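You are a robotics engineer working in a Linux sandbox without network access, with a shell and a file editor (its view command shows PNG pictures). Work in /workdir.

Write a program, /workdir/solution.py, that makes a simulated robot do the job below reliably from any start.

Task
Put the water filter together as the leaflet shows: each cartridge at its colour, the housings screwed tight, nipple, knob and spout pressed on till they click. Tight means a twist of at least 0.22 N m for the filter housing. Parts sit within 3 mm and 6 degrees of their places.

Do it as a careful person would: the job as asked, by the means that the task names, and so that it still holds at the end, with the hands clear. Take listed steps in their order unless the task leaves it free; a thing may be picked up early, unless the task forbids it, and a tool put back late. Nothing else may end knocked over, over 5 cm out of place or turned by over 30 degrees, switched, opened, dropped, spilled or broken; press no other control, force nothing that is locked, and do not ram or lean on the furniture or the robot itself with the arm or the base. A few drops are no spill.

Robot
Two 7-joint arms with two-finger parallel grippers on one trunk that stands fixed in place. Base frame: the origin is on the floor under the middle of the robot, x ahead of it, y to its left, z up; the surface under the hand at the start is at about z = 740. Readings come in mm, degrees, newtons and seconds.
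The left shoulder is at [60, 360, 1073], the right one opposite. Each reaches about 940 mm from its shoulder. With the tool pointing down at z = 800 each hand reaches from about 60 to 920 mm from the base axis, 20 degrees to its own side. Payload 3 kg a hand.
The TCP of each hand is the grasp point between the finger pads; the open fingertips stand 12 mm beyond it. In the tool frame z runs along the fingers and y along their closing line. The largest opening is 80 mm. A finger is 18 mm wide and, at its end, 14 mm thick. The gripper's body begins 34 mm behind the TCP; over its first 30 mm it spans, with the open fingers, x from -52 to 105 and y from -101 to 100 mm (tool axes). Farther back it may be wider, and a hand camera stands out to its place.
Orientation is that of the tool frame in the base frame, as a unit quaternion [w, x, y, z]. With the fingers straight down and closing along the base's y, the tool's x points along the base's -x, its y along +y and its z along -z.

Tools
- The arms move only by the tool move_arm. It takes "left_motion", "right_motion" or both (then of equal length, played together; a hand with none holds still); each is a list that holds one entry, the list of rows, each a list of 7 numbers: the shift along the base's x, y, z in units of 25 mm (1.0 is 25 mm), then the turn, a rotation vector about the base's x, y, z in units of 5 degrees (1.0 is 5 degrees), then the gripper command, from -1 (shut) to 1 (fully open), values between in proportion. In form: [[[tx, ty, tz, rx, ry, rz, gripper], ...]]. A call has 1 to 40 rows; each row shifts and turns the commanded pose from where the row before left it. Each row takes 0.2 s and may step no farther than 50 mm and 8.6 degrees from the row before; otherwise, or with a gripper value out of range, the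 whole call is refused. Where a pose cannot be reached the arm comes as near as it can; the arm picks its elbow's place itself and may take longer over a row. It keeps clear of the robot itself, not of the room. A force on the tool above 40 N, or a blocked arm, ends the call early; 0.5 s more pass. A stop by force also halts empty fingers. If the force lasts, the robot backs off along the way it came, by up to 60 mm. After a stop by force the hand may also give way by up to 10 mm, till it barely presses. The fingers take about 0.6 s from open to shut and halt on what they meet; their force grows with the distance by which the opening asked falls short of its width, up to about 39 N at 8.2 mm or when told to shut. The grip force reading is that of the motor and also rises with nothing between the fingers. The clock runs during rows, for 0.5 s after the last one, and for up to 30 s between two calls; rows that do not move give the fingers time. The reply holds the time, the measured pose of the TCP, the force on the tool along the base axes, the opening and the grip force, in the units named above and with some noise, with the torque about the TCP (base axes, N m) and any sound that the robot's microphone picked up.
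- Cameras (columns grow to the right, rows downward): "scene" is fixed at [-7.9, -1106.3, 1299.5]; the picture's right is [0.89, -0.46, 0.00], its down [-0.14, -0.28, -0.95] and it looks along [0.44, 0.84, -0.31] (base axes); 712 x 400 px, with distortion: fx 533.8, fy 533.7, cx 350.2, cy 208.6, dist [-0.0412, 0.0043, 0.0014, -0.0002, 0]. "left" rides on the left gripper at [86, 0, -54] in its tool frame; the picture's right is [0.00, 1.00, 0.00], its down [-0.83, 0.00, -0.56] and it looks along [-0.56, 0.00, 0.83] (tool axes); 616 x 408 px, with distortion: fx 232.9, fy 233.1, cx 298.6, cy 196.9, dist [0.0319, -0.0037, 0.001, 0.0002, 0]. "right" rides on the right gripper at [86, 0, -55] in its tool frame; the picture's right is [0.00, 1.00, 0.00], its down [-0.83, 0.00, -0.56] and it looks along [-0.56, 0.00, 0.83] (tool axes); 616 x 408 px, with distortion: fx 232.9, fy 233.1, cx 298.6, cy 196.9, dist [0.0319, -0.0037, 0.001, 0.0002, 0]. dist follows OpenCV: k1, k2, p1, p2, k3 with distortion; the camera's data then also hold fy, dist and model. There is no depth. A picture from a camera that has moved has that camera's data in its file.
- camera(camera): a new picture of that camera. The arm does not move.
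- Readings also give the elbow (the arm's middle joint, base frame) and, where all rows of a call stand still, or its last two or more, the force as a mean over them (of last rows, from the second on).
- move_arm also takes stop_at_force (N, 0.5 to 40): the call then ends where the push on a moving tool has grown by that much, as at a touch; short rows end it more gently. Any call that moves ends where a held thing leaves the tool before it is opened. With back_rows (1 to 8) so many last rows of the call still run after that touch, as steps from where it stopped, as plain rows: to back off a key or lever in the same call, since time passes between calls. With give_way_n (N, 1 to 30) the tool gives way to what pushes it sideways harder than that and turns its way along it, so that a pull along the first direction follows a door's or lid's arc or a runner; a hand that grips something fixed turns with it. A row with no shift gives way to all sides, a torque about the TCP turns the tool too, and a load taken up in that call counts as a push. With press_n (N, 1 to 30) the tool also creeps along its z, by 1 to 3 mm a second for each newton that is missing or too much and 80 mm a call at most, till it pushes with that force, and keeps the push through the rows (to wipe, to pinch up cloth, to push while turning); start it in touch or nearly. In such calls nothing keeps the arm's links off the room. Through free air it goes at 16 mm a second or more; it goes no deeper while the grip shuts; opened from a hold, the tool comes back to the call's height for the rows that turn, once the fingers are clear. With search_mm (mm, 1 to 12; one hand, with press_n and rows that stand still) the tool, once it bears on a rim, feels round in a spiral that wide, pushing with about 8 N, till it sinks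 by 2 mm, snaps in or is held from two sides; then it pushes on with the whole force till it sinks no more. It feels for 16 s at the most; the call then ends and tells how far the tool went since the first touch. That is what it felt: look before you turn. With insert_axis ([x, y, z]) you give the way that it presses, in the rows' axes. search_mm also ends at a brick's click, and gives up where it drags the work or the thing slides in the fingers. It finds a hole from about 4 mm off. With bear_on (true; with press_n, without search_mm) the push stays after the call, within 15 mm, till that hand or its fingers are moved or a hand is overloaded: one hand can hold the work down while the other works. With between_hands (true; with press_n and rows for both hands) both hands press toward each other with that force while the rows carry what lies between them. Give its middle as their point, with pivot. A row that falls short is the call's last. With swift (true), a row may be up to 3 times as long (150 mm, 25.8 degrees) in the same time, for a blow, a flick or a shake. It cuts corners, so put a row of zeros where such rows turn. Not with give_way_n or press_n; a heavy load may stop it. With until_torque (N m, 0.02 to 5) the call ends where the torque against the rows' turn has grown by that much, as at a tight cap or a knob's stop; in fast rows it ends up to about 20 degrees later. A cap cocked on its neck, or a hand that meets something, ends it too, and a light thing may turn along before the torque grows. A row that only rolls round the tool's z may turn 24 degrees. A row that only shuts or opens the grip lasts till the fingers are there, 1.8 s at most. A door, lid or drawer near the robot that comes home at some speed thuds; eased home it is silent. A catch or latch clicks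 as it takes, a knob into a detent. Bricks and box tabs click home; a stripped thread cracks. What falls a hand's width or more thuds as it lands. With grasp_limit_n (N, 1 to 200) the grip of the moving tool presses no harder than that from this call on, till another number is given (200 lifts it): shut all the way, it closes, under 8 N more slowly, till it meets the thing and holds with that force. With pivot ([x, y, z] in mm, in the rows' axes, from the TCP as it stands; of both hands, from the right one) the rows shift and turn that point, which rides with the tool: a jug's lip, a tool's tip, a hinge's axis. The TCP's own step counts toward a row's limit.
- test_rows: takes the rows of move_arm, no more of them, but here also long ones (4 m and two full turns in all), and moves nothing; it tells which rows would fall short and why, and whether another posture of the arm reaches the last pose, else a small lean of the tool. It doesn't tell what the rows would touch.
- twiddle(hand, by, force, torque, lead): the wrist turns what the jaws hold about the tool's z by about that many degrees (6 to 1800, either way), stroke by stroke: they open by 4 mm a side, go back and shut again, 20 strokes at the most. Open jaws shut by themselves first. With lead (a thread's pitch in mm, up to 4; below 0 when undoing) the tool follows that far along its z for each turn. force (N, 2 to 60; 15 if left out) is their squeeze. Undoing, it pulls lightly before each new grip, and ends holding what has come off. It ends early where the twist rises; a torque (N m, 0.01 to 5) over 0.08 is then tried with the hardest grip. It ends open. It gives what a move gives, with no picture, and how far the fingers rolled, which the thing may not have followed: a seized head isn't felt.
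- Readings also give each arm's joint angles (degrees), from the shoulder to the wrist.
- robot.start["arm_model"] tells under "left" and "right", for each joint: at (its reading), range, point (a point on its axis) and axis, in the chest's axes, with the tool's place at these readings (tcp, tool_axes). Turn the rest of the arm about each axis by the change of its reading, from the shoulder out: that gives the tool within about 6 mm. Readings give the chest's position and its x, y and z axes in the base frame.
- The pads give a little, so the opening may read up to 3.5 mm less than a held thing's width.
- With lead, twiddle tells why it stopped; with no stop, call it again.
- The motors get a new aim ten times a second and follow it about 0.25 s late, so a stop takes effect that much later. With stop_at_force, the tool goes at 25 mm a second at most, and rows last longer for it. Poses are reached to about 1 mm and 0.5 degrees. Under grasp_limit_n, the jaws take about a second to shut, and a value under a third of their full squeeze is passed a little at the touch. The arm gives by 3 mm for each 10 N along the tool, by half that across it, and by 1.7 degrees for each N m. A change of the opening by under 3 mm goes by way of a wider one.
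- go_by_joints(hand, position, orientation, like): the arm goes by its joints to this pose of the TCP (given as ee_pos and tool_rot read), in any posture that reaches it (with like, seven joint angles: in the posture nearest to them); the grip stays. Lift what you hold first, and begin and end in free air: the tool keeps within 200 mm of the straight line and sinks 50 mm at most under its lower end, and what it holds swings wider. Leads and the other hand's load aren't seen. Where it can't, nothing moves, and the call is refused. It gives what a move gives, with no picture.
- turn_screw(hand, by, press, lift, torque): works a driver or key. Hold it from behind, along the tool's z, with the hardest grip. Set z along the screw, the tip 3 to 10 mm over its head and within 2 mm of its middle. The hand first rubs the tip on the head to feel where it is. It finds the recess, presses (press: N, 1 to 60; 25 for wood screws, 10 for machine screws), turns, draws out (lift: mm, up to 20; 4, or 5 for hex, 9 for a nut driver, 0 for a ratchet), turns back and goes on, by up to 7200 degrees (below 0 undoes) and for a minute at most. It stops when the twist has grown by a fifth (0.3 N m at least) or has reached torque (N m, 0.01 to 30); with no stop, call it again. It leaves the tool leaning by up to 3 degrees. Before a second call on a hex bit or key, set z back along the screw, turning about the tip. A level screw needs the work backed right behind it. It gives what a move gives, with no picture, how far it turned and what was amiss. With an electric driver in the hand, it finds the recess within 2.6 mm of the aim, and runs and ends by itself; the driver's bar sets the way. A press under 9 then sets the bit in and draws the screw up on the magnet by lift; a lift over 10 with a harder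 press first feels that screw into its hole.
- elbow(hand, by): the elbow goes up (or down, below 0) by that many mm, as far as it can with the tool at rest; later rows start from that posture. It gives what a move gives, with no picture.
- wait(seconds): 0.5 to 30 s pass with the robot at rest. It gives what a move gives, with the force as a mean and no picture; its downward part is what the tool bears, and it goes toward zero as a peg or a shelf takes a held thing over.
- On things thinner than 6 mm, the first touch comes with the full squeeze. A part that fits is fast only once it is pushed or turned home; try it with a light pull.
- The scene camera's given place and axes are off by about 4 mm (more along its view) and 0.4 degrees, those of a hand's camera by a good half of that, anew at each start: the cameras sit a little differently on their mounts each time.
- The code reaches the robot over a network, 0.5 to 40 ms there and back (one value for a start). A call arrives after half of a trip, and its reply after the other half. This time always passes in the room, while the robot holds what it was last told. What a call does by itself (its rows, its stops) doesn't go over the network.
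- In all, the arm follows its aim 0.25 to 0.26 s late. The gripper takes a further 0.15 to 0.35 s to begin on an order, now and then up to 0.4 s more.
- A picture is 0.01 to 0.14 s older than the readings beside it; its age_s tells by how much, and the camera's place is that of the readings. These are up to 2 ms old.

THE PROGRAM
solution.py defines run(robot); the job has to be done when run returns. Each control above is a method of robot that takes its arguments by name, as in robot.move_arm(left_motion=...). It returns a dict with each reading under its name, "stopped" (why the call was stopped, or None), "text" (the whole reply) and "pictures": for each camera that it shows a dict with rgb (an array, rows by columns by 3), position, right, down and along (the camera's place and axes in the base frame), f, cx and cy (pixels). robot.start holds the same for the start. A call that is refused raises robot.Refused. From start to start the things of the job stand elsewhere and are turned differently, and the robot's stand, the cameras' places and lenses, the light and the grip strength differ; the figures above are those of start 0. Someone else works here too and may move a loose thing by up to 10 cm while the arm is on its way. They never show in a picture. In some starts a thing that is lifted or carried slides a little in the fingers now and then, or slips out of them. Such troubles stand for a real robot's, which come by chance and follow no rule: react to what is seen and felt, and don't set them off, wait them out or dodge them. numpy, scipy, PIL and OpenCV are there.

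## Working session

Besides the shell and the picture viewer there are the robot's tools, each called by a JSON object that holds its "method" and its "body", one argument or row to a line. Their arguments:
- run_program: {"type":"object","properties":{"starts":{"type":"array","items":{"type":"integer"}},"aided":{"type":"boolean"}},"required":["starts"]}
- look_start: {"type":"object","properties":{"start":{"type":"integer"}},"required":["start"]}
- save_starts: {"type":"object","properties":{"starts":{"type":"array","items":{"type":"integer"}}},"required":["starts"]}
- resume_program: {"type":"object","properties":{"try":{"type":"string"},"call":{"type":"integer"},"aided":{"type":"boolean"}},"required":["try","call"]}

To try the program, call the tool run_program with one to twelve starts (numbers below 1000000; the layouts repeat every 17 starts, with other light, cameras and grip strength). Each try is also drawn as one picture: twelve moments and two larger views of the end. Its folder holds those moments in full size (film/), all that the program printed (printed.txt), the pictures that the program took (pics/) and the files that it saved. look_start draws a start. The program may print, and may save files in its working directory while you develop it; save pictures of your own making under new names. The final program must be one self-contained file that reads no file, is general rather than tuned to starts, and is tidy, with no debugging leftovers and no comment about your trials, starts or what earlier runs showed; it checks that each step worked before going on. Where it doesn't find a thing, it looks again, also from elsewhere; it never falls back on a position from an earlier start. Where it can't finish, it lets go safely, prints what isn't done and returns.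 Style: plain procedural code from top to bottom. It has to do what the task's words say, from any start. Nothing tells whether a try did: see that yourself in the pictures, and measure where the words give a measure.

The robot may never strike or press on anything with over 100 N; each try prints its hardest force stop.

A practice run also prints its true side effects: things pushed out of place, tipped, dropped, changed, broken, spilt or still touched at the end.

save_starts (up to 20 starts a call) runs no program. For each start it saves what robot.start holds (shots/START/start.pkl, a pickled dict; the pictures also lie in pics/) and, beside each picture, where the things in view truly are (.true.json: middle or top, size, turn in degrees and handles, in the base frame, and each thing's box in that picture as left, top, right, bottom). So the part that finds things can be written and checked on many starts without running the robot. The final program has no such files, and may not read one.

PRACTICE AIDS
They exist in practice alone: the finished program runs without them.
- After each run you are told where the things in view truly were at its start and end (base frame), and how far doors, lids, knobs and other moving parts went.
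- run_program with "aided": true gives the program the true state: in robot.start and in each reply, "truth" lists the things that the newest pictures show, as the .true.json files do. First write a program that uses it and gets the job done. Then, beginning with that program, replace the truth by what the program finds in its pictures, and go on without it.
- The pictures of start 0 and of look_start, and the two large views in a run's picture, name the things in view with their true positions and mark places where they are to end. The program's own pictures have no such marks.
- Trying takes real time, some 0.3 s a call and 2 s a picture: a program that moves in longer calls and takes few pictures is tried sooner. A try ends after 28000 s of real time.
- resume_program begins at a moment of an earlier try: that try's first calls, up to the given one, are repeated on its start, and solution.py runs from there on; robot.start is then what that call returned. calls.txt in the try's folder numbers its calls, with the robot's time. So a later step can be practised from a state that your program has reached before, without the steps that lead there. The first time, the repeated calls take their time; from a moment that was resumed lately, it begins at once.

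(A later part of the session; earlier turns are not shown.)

{"method": "run_program", "body": {
  "starts": [36,37,38,41,43,44,45,46,48],
  "aided": true
}}

```text
start 36: the program ran to its end; ended at 2201 s after 1002 calls; force stops 0; side effects: none; picture: runs/017_start36/film.png
truly, at the start (base frame, mm): filter base middle [697.0, 87.0, 771.0], turned 141.0 degrees; sealing ring middle [610.0, 503.0, 758.0], turned -88.0 degrees; sediment cartridge middle [726.0, 224.0, 757.0], turned 150.0 degrees; sealing ring middle [613.0, 415.0, 758.0], turned -88.0 degrees; carbon cartridge middle [727.0, 610.0, 757.0], turned -173.0 degrees; sealing ring middle [615.0, 327.0, 758.0], turned -88.0 degrees; ceramic cartridge middle [706.0, 459.0, 800.0], turned -16.0 degrees; filter housing middle [824.0, -131.0, 811.0], turned 97.0 degrees; filter housing middle [766.0, -211.0, 811.0], turned 165.0 degrees; filter housing middle [773.0, -300.0, 811.0], turned -172.0 degrees; hose nipple middle [598.0, -132.0, 770.0], turned -132.0 degrees; flow knob middle [536.0, -164.0, 751.0], turned 154.0 degrees; swivel spout middle [643.0, -295.0, 838.0], turned -90.0 degrees; parts board middle [698.0, 417.0, 753.0], turned -88.0 degrees; parts board middle [708.0, -215.0, 757.0], turned -90.0 degrees
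truly, at the end (base frame, mm): filter base middle [696.0, 86.0, 771.0], turned 141.0 degrees; sealing ring middle [612.0, 120.0, 774.0], turned -85.0 degrees; sediment cartridge middle [747.0, 12.0, 838.0], turned -151.0 degrees; carbon cartridge middle [680.0, 66.0, 838.0], turned -129.0 degrees; ceramic cartridge middle [612.0, 120.0, 838.0], turned 63.0 degrees; filter housing middle [748.0, 12.0, 840.0], turned 40.0 degrees; filter housing middle [612.0, 120.0, 840.0], turned 153.0 degrees; filter housing middle [680.0, 66.0, 840.0], turned 174.0 degrees; hose nipple middle [805.0, 55.0, 794.0], turned -152.0 degrees; flow knob middle [688.0, 149.0, 783.0], turned -112.0 degrees; swivel spout middle [656.0, 210.0, 863.0], turned 141.0 degrees; parts board middle [699.0, 416.0, 753.0], turned -88.0 degrees; leaflet middle [987.0, 142.0, 873.0], turned -86.0 degrees
Looking again: a move was stopped: TESTDROP ring
Looking again: a move was stopped: TESTDROP ceramic cartridge
Looking again: a move was stopped: stopped in row 15 (left hand): the held thing left the tool; the commanded pose is now the measured one
Looking again: a move was stopped: TESTDROP housing
Looking again: the housing did not go over the cartridge
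Looking again: the housing did not go over the cartridge
Looking again: the housing did not go over the cartridge
Looking again: the housing did not go over the cartridge
Looking again: the housing did not go over the cartridge
Looking again: the housing did not go over the cartridge
Looking again: a move was stopped: TESTDROP knob
Looking again: a move was stopped: TESTDROP spout
Looking again: the spout was pulled out of a tight spot
Looking again: the spout did not go onto its seat
Looking again: the spout is no longer where it was
Traceback (most recent call last):
  File "solution.py", line 1763, in run
    try: _run(_Robot(robot))
         ~~~~^^^^^^^^^^^^^^^
  File "solution.py", line 1648, in run
    survey(robot, setbacks)
    ~~~~~~^^^^^^^^^^^^^^^^^
  File "solution.py", line 1718, in new
    if before: before(*a, **k)
               ~~~~~~^^^^^^^^^
  File "solution.py", line 1760, in _limit
    if _count[0] > _MAXSURVEY: raise SystemError('too many surveys')
                               ^^^^^^^^^^^^^^^^^^^^^^^^^^^^^^^^^^^^^
SystemError: too many surveys

start 37: the program ran to its end; ended at 975 s after 508 calls; force stops 0; side effects: none; picture: runs/017_start37/film.png
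truly, at the start (base frame, mm): filter base middle [509.0, 114.0, 771.0], turned 170.0 degrees; sealing ring middle [465.0, 467.0, 758.0], turned -88.0 degrees; sediment cartridge middle [596.0, 296.0, 800.0], turned -88.0 degrees; sealing ring middle [468.0, 379.0, 758.0], turned -88.0 degrees; carbon cartridge middle [620.0, 482.0, 800.0], turned -134.0 degrees; sealing ring middle [471.0, 291.0, 758.0], turned -88.0 degrees; ceramic cartridge middle [554.0, 353.0, 800.0], turned 97.0 degrees; filter housing middle [624.0, -164.0, 811.0], turned -16.0 degrees; filter housing middle [620.0, -282.0, 811.0], turned 46.0 degrees; filter housing middle [758.0, -475.0, 767.0], turned -135.0 degrees; hose nipple middle [472.0, -179.0, 770.0], turned 60.0 degrees; flow knob middle [519.0, -296.0, 759.0], turned -54.0 degrees; swivel spout middle [492.0, -369.0, 838.0], turned -91.0 degrees; parts board middle [558.0, -289.0, 757.0], turned -91.0 degrees; parts board middle [553.0, 382.0, 753.0], turned -88.0 degrees
truly, at the end (base frame, mm): filter base middle [507.0, 113.0, 771.0], turned 170.0 degrees; sealing ring middle [503.0, 89.0, 774.0], turned -62.0 degrees; sediment cartridge middle [588.0, 73.0, 838.0], turned 86.0 degrees; sealing ring middle [417.0, 103.0, 774.0], turned -87.0 degrees; carbon cartridge middle [502.0, 87.0, 838.0], turned -134.0 degrees; sealing ring middle [588.0, 73.0, 774.0], turned -84.0 degrees; ceramic cartridge middle [417.0, 103.0, 838.0], turned 100.0 degrees; filter housing middle [588.0, 73.0, 840.0], turned -24.0 degrees; filter housing middle [503.0, 88.0, 840.0], turned 60.0 degrees; filter housing middle [417.0, 103.0, 840.0], turned -108.0 degrees; hose nipple middle [583.0, 65.0, 925.0], turned 44.0 degrees; flow knob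 middle [519.0, -296.0, 759.0], turned -54.0 degrees; swivel spout middle [492.0, -369.0, 838.0], turned -91.0 degrees
Looking again: a move was stopped: TESTDROP sediment cartridge
Looking again: a move was stopped: TESTDROP housing
Looking again: a move was stopped: TESTDROP nipple
Looking again: no nipple was found that can be brought to its seat
Looking again: no nipple was found that can be brought to its seat
Looking again: no nipple was found that can be brought to its seat
Looking again: no nipple was found that can be brought to its seat
Looking again: no nipple was found that can be brought to its seat
Not done: nipple, knob, spout

start 38: the program ran to its end; ended at 1402 s after 586 calls; force stops 1, the hardest at 40 N; side effects: none; picture: runs/017_start38/film.png
truly, at the start (base frame, mm): filter base middle [649.0, 162.0, 771.0], turned -85.0 degrees; sealing ring middle [523.0, 553.0, 758.0], turned -90.0 degrees; sediment cartridge middle [629.0, 396.0, 800.0], turned -124.0 degrees; sealing ring middle [523.0, 465.0, 758.0], turned -90.0 degrees; carbon cartridge middle [701.0, 621.0, 792.0], turned -146.0 degrees; sealing ring middle [523.0, 377.0, 758.0], turned -90.0 degrees; ceramic cartridge middle [692.0, 549.0, 800.0], turned -140.0 degrees; filter housing middle [724.0, -113.0, 811.0], turned -114.0 degrees; filter housing middle [834.0, -216.0, 768.0], turned 98.0 degrees; filter housing middle [688.0, -422.0, 767.0], turned 169.0 degrees; hose nipple middle [660.0, -32.0, 762.0], turned 28.0 degrees; flow knob middle [595.0, -173.0, 759.0], turned 174.0 degrees; swivel spout middle [537.0, -279.0, 838.0], turned -91.0 degrees; parts board middle [604.0, -201.0, 757.0], turned -91.0 degrees; parts board middle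 [608.0, 465.0, 753.0], turned -90.0 degrees
truly, at the end (base frame, mm): filter base middle [648.0, 161.0, 771.0], turned -87.0 degrees; sealing ring middle [680.0, 76.0, 774.0], turned -90.0 degrees; sediment cartridge middle [668.0, 249.0, 838.0], turned -124.0 degrees; sealing ring middle [674.0, 162.0, 774.0], turned -92.0 degrees; carbon cartridge middle [674.0, 163.0, 838.0], turned -159.0 degrees; sealing ring middle [669.0, 250.0, 774.0], turned -88.0 degrees; ceramic cartridge middle [679.0, 76.0, 838.0], turned -141.0 degrees; filter housing middle [679.0, 76.0, 840.0], turned -119.0 degrees; filter housing middle [669.0, 249.0, 840.0], turned 26.0 degrees; filter housing middle [674.0, 162.0, 840.0], turned 102.0 degrees; hose nipple middle [598.0, 263.0, 794.0], turned -49.0 degrees; flow knob middle [607.0, 113.0, 783.0], turned -153.0 degrees; swivel spout middle [582.0, 49.0, 863.0], turned -87.0 degrees
Looking again: a move was stopped: TESTDROP ring
Looking again: a move was stopped: TESTDROP carbon cartridge
Looking again: a move was stopped: TESTDROP housing
Looking again: a move was stopped: TESTDROP knob
Looking again: a move was stopped: TESTDROP spout
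Looking again: the spout is no longer where it was
Looking again: no spout was found that can be brought to its seat
Looking again: the spout lies askew in the fingers
Looking again: the spout was pulled out of a tight spot
The water filter is put together.

start 41: the program ran to its end; ended at 1495 s after 679 calls; force stops 0; side effects: none; picture: runs/017_start41/film.png
truly, at the start (base frame, mm): filter base middle [571.0, 80.0, 771.0], turned -1.0 degrees; sealing ring middle [510.0, 457.0, 758.0], turned -89.0 degrees; sediment cartridge middle [617.0, 319.0, 800.0], turned -86.0 degrees; sealing ring middle [512.0, 369.0, 758.0], turned -89.0 degrees; carbon cartridge middle [524.0, 579.0, 792.0], turned -116.0 degrees; sealing ring middle [514.0, 281.0, 758.0], turned -89.0 degrees; ceramic cartridge middle [609.0, 380.0, 800.0], turned -6.0 degrees; filter housing middle [691.0, -119.0, 767.0], turned -3.0 degrees; filter housing middle [664.0, -281.0, 811.0], turned 81.0 degrees; filter housing middle [712.0, -551.0, 767.0], turned -2.0 degrees; hose nipple middle [526.0, -234.0, 770.0], turned -173.0 degrees; flow knob middle [603.0, -278.0, 759.0], turned 46.0 degrees; swivel spout middle [525.0, -381.0, 838.0], turned -97.0 degrees; parts board middle [597.0, 371.0, 753.0], turned -89.0 degrees; parts board middle [599.0, -309.0, 757.0], turned -97.0 degrees; leaflet middle [911.0, 41.0, 873.0], turned -90.0 degrees
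truly, at the end (base frame, mm): filter base middle [571.0, 80.0, 771.0], turned -2.0 degrees; sealing ring middle [484.0, 108.0, 774.0], turned -32.0 degrees; sediment cartridge middle [485.0, 109.0, 838.0], turned -73.0 degrees; sealing ring middle [571.0, 105.0, 774.0], turned -99.0 degrees; carbon cartridge middle [571.0, 105.0, 838.0], turned -115.0 degrees; sealing ring middle [658.0, 102.0, 774.0], turned -86.0 degrees; ceramic cartridge middle [658.0, 103.0, 838.0], turned -6.0 degrees; filter housing middle [659.0, 103.0, 840.0], turned -124.0 degrees; filter housing middle [572.0, 106.0, 840.0], turned 72.0 degrees; filter housing middle [485.0, 108.0, 840.0], turned 21.0 degrees; hose nipple middle [465.0, 39.0, 794.0], turned 167.0 degrees; flow knob middle [614.0, 35.0, 783.0], turned -65.0 degrees; swivel spout middle [682.0, 5.0, 863.0], turned 9.0 degrees; leaflet middle [911.0, 41.0, 873.0], turned -90.0 degrees; parts board middle [597.0, 371.0, 753.0], turned -89.0 degrees; parts board middle [599.0, -310.0, 757.0], turned -97.0 degrees
Looking again: a move was stopped: stopped in row 13 (left hand): the held thing left the tool; the commanded pose is now the measured one
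Looking again: the ring does not look right on its seat
Looking again: a move was stopped: TESTDROP ring
Looking again: a move was stopped: TESTDROP housing
Looking again: the housing is no longer where it was
Looking again: the housing is no longer where it was
Looking again: the housing is no longer where it was
Looking again: the housing is no longer where it was
Looking again: the housing is no longer where it was
Looking again: a move was stopped: TESTDROP nipple
Looking again: a move was stopped: TESTDROP spout
Looking again: the spout is no longer where it was
Looking again: the spout is no longer where it was
Looking again: the spout is no longer where it was
Looking again: the spout is no longer where it was
Traceback (most recent call last):
  File "solution.py", line 1763, in run
    try: _run(_Robot(robot))
         ~~~~^^^^^^^^^^^^^^^
  File "solution.py", line 1648, in run
    survey(robot, setbacks)
    ~~~~~~^^^^^^^^^^^^^^^^^
  File "solution.py", line 1718, in new
    if before: before(*a, **k)
               ~~~~~~^^^^^^^^^
  File "solution.py", line 1760, in _limit
    if _count[0] > _MAXSURVEY: raise SystemError('too many surveys')
                               ^^^^^^^^^^^^^^^^^^^^^^^^^^^^^^^^^^^^^
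SystemError: too many surveys

start 43: the program ran to its end; ended at 1182 s after 519 calls; force stops 0; side effects: none; picture: runs/017_start43/film.png
truly, at the start (base frame, mm): filter base middle [478.0, -63.0, 771.0], turned 100.0 degrees; sealing ring middle [444.0, 360.0, 758.0], turned -93.0 degrees; sediment cartridge middle [554.0, 214.0, 800.0], turned 11.0 degrees; sealing ring middle [440.0, 273.0, 758.0], turned -93.0 degrees; carbon cartridge middle [647.0, 467.0, 757.0], turned 2.0 degrees; sealing ring middle [435.0, 185.0, 758.0], turned -93.0 degrees; ceramic cartridge middle [532.0, 278.0, 800.0], turned -147.0 degrees; filter housing middle [660.0, -279.0, 811.0], turned -90.0 degrees; filter housing middle [668.0, -365.0, 811.0], turned 130.0 degrees; filter housing middle [657.0, -529.0, 803.0], turned 11.0 degrees; hose nipple middle [468.0, -275.0, 770.0], turned 149.0 degrees; flow knob middle [443.0, -385.0, 759.0], turned 41.0 degrees; swivel spout middle [493.0, -445.0, 838.0], turned -90.0 degrees; parts board middle [525.0, 268.0, 753.0], turned -93.0 degrees; leaflet middle [840.0, -38.0, 873.0], turned -92.0 degrees; parts board middle [558.0, -365.0, 757.0], turned -90.0 degrees
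truly, at the end (base frame, mm): filter base middle [475.0, -65.0, 771.0], turned 100.0 degrees; sealing ring middle [465.0, -155.0, 774.0], turned -98.0 degrees; sediment cartridge middle [465.0, -155.0, 838.0], turned 13.0 degrees; sealing ring middle [449.0, -70.0, 774.0], turned -69.0 degrees; carbon cartridge middle [450.0, -70.0, 838.0], turned 131.0 degrees; ceramic cartridge middle [435.0, 16.0, 838.0], turned -149.0 degrees; filter housing middle [464.0, -155.0, 840.0], turned -102.0 degrees; filter housing middle [450.0, -69.0, 840.0], turned 125.0 degrees; filter housing middle [435.0, 16.0, 840.0], turned 1.0 degrees; hose nipple middle [536.0, -161.0, 794.0], turned 160.0 degrees; flow knob middle [511.0, -13.0, 783.0], turned 100.0 degrees; swivel spout middle [628.0, -26.0, 749.0], turned -164.0 degrees
Looking again: a move was stopped: TESTDROP ring
Looking again: the sediment cartridge is no longer where it was
Looking again: a move was stopped: TESTDROP carbon cartridge
Looking again: a move was stopped: TESTDROP housing
Looking again: a move was stopped: TESTDROP knob
Looking again: a move was stopped: TESTDROP spout
Looking again: the spout is no longer where it was
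Looking again: the spout is no longer where it was
Looking again: the spout was pulled out of a tight spot
Looking again: the spout is no longer where it was
Looking again: the spout was pulled out of a tight spot
Not done: spout

start 44: the program ran to its end; ended at 1092 s after 443 calls; force stops 0; side effects: filter spout on the floor; picture: runs/017_start44/film.png
truly, at the start (base frame, mm): filter base middle [653.0, 2.0, 771.0], turned -168.0 degrees; sealing ring middle [600.0, 447.0, 758.0], turned -94.0 degrees; sediment cartridge middle [757.0, 239.0, 800.0], turned 14.0 degrees; sealing ring middle [594.0, 359.0, 758.0], turned -94.0 degrees; carbon cartridge middle [681.0, 436.0, 800.0], turned 119.0 degrees; sealing ring middle [589.0, 271.0, 758.0], turned -94.0 degrees; ceramic cartridge middle [750.0, 409.0, 800.0], turned 93.0 degrees; filter housing middle [794.0, -207.0, 811.0], turned 127.0 degrees; filter housing middle [811.0, -305.0, 811.0], turned -89.0 degrees; filter housing middle [803.0, -448.0, 811.0], turned -131.0 degrees; hose nipple middle [699.0, -288.0, 770.0], turned -43.0 degrees; flow knob middle [580.0, -316.0, 759.0], turned -167.0 degrees; swivel spout middle [626.0, -426.0, 838.0], turned -86.0 degrees; parts board middle [679.0, 353.0, 753.0], turned -94.0 degrees; parts board middle [685.0, -341.0, 757.0], turned -86.0 degrees
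truly, at the end (base frame, mm): filter base middle [653.0, 2.0, 771.0], turned -169.0 degrees; sealing ring middle [742.0, -7.0, 774.0], turned -90.0 degrees; sediment cartridge middle [743.0, -7.0, 838.0], turned 12.0 degrees; sealing ring middle [658.0, -24.0, 774.0], turned -97.0 degrees; carbon cartridge middle [658.0, -24.0, 838.0], turned 116.0 degrees; sealing ring middle [573.0, -40.0, 774.0], turned -92.0 degrees; ceramic cartridge middle [573.0, -41.0, 838.0], turned 95.0 degrees; filter housing middle [573.0, -41.0, 840.0], turned 119.0 degrees; filter housing middle [658.0, -24.0, 840.0], turned -99.0 degrees; filter housing middle [743.0, -7.0, 840.0], turned -147.0 degrees; hose nipple middle [747.0, 65.0, 794.0], turned -142.0 degrees; swivel spout middle [592.0, -181.0, 9.0], turned 52.0 degrees
Looking again: a move was stopped: TESTDROP ring
Looking again: a move was stopped: TESTDROP ceramic cartridge
Looking again: a move was stopped: TESTDROP nipple
Looking again: a move was stopped: TESTDROP spout
Looking again: no spout was found that can be brought to its seat
Looking again: the spout is no longer where it was
Looking again: the spout is no longer where it was
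Looking again: the spout is no longer where it was
Looking again: the spout is no longer where it was
Not done: spout

start 45: the program ran to its end; ended at 880 s after 386 calls; force stops 0; side effects: none; picture: runs/017_start45/film.png
truly, at the start (base frame, mm): filter base middle [682.0, 57.0, 771.0], turned -22.0 degrees; sealing ring middle [587.0, 499.0, 758.0], turned -81.0 degrees; sediment cartridge middle [691.0, 355.0, 800.0], turned 80.0 degrees; sealing ring middle [601.0, 412.0, 758.0], turned -81.0 degrees; carbon cartridge middle [693.0, 543.0, 800.0], turned -139.0 degrees; sealing ring middle [614.0, 325.0, 758.0], turned -81.0 degrees; ceramic cartridge middle [724.0, 461.0, 800.0], turned -129.0 degrees; filter housing middle [793.0, -127.0, 811.0], turned -90.0 degrees; filter housing middle [843.0, -229.0, 811.0], turned -49.0 degrees; filter housing middle [734.0, -307.0, 811.0], turned 104.0 degrees; hose nipple middle [613.0, -128.0, 770.0], turned 36.0 degrees; flow knob middle [633.0, -253.0, 759.0], turned 75.0 degrees; swivel spout middle [643.0, -295.0, 838.0], turned -90.0 degrees; parts board middle [708.0, -215.0, 757.0], turned -90.0 degrees; parts board middle [685.0, 425.0, 753.0], turned -81.0 degrees
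truly, at the end (base frame, mm): filter base middle [682.0, 57.0, 771.0], turned -22.0 degrees; sealing ring middle [612.0, 115.0, 774.0], turned -79.0 degrees; sediment cartridge middle [612.0, 113.0, 838.0], turned 71.0 degrees; sealing ring middle [692.0, 81.0, 774.0], turned -81.0 degrees; carbon cartridge middle [692.0, 81.0, 838.0], turned -138.0 degrees; sealing ring middle [772.0, 49.0, 774.0], turned -82.0 degrees; ceramic cartridge middle [772.0, 49.0, 838.0], turned -127.0 degrees; filter housing middle [611.0, 114.0, 840.0], turned -101.0 degrees; filter housing middle [773.0, 49.0, 840.0], turned -77.0 degrees; filter housing middle [692.0, 81.0, 840.0], turned 91.0 degrees; hose nipple middle [568.0, 56.0, 794.0], turned 66.0 degrees; flow knob middle [708.0, 0.0, 783.0], turned 178.0 degrees; swivel spout middle [755.0, -50.0, 863.0], turned -23.0 degrees
Looking again: the ring does not look right on its seat
Looking again: a move was stopped: TESTDROP housing
Looking again: the knob is no longer where it was
Looking again: a move was stopped: TESTDROP knob
Looking again: a move was stopped: TESTDROP spout
The water filter is put together.

start 46: the program ran to its end; ended at 1241 s after 549 calls; force stops 0; side effects: none; picture: runs/017_start46/film.png
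truly, at the start (base frame, mm): filter base middle [575.0, 68.0, 771.0], turned -4.0 degrees; sealing ring middle [524.0, 449.0, 758.0], turned -90.0 degrees; sediment cartridge middle [645.0, 176.0, 773.0], turned 22.0 degrees; sealing ring middle [525.0, 361.0, 758.0], turned -90.0 degrees; carbon cartridge middle [698.0, 433.0, 800.0], turned -87.0 degrees; sealing ring middle [526.0, 273.0, 758.0], turned -90.0 degrees; ceramic cartridge middle [603.0, 298.0, 800.0], turned -74.0 degrees; filter housing middle [728.0, -201.0, 811.0], turned 173.0 degrees; filter housing middle [678.0, -285.0, 811.0], turned -101.0 degrees; filter housing middle [662.0, -372.0, 811.0], turned -101.0 degrees; hose nipple middle [538.0, -74.0, 762.0], turned -59.0 degrees; flow knob middle [448.0, -178.0, 755.0], turned 134.0 degrees; swivel spout middle [516.0, -336.0, 838.0], turned -101.0 degrees; parts board middle [594.0, -270.0, 757.0], turned -101.0 degrees; parts board middle [610.0, 361.0, 753.0], turned -90.0 degrees; leaflet middle [902.0, 15.0, 873.0], turned -95.0 degrees
truly, at the end (base frame, mm): filter base middle [575.0, 72.0, 771.0], turned -4.0 degrees; sealing ring middle [663.0, 91.0, 774.0], turned -82.0 degrees; sediment cartridge middle [491.0, 104.0, 838.0], turned -118.0 degrees; sealing ring middle [576.0, 98.0, 774.0], turned -27.0 degrees; carbon cartridge middle [577.0, 98.0, 838.0], turned -109.0 degrees; sealing ring middle [490.0, 105.0, 774.0], turned -130.0 degrees; filter housing middle [664.0, 91.0, 840.0], turned 157.0 degrees; filter housing middle [577.0, 98.0, 840.0], turned -108.0 degrees; filter housing middle [490.0, 104.0, 840.0], turned -102.0 degrees; hose nipple middle [467.0, 36.0, 794.0], turned -83.0 degrees; flow knob middle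 [616.0, 24.0, 783.0], turned 27.0 degrees; swivel spout middle [679.0, -9.0, 863.0], turned 0.0 degrees
Looking again: a move was stopped: TESTDROP ring
Looking again: the carbon cartridge does not look right on its seat
Looking again: a move was stopped: TESTDROP carbon cartridge
Looking again: a move was stopped: TESTDROP housing
Looking again: a move was stopped: TESTDROP spout
Looking again: no spout was found that can be brought to its seat
Looking again: the spout did not come up
The water filter is put together.

start 48: the program ran to its end; ended at 1311 s after 570 calls; force stops 0; side effects: filter spout on the floor; picture: runs/017_start48/film.png
truly, at the start (base frame, mm): filter base middle [573.0, 111.0, 771.0], turned -109.0 degrees; sealing ring middle [535.0, 526.0, 758.0], turned -83.0 degrees; sediment cartridge middle [730.0, 254.0, 757.0], turned -168.0 degrees; sealing ring middle [546.0, 439.0, 758.0], turned -83.0 degrees; carbon cartridge middle [597.0, 542.0, 800.0], turned 6.0 degrees; sealing ring middle [558.0, 352.0, 758.0], turned -83.0 degrees; ceramic cartridge middle [694.0, 441.0, 800.0], turned 24.0 degrees; filter housing middle [747.0, -24.0, 803.0], turned 117.0 degrees; filter housing middle [743.0, -203.0, 811.0], turned 22.0 degrees; filter housing middle [739.0, -321.0, 811.0], turned -15.0 degrees; hose nipple middle [524.0, -109.0, 770.0], turned -43.0 degrees; flow knob middle [635.0, -261.0, 759.0], turned 19.0 degrees; swivel spout middle [560.0, -302.0, 838.0], turned -99.0 degrees; parts board middle [631.0, 450.0, 753.0], turned -83.0 degrees; parts board middle [637.0, -234.0, 757.0], turned -99.0 degrees; leaflet middle [950.0, 164.0, 873.0], turned -91.0 degrees
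truly, at the end (base frame, mm): filter base middle [573.0, 111.0, 771.0], turned -109.0 degrees; sediment cartridge middle [626.0, 185.0, 838.0], turned 93.0 degrees; carbon cartridge middle [598.0, 102.0, 838.0], turned -2.0 degrees; ceramic cartridge middle [568.0, 21.0, 838.0], turned 25.0 degrees; filter housing middle [569.0, 21.0, 840.0], turned 114.0 degrees; filter housing middle [626.0, 185.0, 840.0], turned 17.0 degrees; filter housing middle [597.0, 103.0, 840.0], turned -21.0 degrees; hose nipple middle [566.0, 225.0, 794.0], turned -65.0 degrees; flow knob middle [516.0, 84.0, 783.0], turned 56.0 degrees; swivel spout middle [523.0, -118.0, 14.0], turned -152.0 degrees
Looking again: a move was stopped: TESTDROP ring
Looking again: a move was stopped: TESTDROP nipple
Looking again: the nipple is no longer where it was
Looking again: a move was stopped: stopped in row 14 (right hand): the held thing left the tool; the commanded pose is now the measured one
Looking again: the nipple is no longer where it was
Looking again: a move was stopped: TESTDROP spout
Looking again: no spout was found that can be brought to its seat
Looking again: no spout was found that can be brought to its seat
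Looking again: the spout is not in the fingers
Looking again: the spout is not in the fingers
Looking again: no spout was found that can be brought to its seat
Not done: spout
```

```bash
cd /workdir; ls; wc -l src/*.py; cat build.py; ls runs | tail -20
```

```text
ba.py
build.py
cam.py
crop.py
ctx.sh
data.py
dbg.py
dev.py
e1.py
e2.py
e3.py
e4.py
e5.py
e6.py
e7.py
ed.py
film.py
inh.py
lib0.py
main.py
pics
runs
sheet.py
shots
solution.py
src
src_016
start0
t1.py
t10.py
t11.py
t12.py
t13.py
t14.py
t15.py
t16.py
t17.py
t18.py
t19.py
t2.py
t20.py
t21.py
t3.py
t4.py
t5.py
t6.py
t7.py
t8.py
t9.py
top.py
v
vs.py
vw.py
  309 src/a_shapes.py
  266 src/b_vision.py
  154 src/c_search.py
  361 src/d_plan.py
  318 src/e_move.py
  265 src/f_job.py
 1673 total
import sys,glob,os
src=''.join(open(f).read() for f in sorted(glob.glob('/workdir/src/[a-z]_*.py')))
if sys.argv[1]=='final': open('/workdir/solution.py','w').write(src)
else:
    st=open(sys.argv[2],'rb').read() if len(sys.argv)>2 else None
    open('/workdir/solution.py','w').write(src+open('/workdir/dbg.py').read()+f'_MAXSURVEY = {sys.argv[1]}\n_STATE = {st!r}\n'+os.environ.get('X','')+'\n')
015_start7
015_start9
016_start17
016_start22
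016_start23
016_start25
016_start28
016_start30
016_start32
016_start33
016_start35
017_start36
017_start37
017_start38
017_start41
017_start43
017_start44
017_start45
017_start46
017_start48
```

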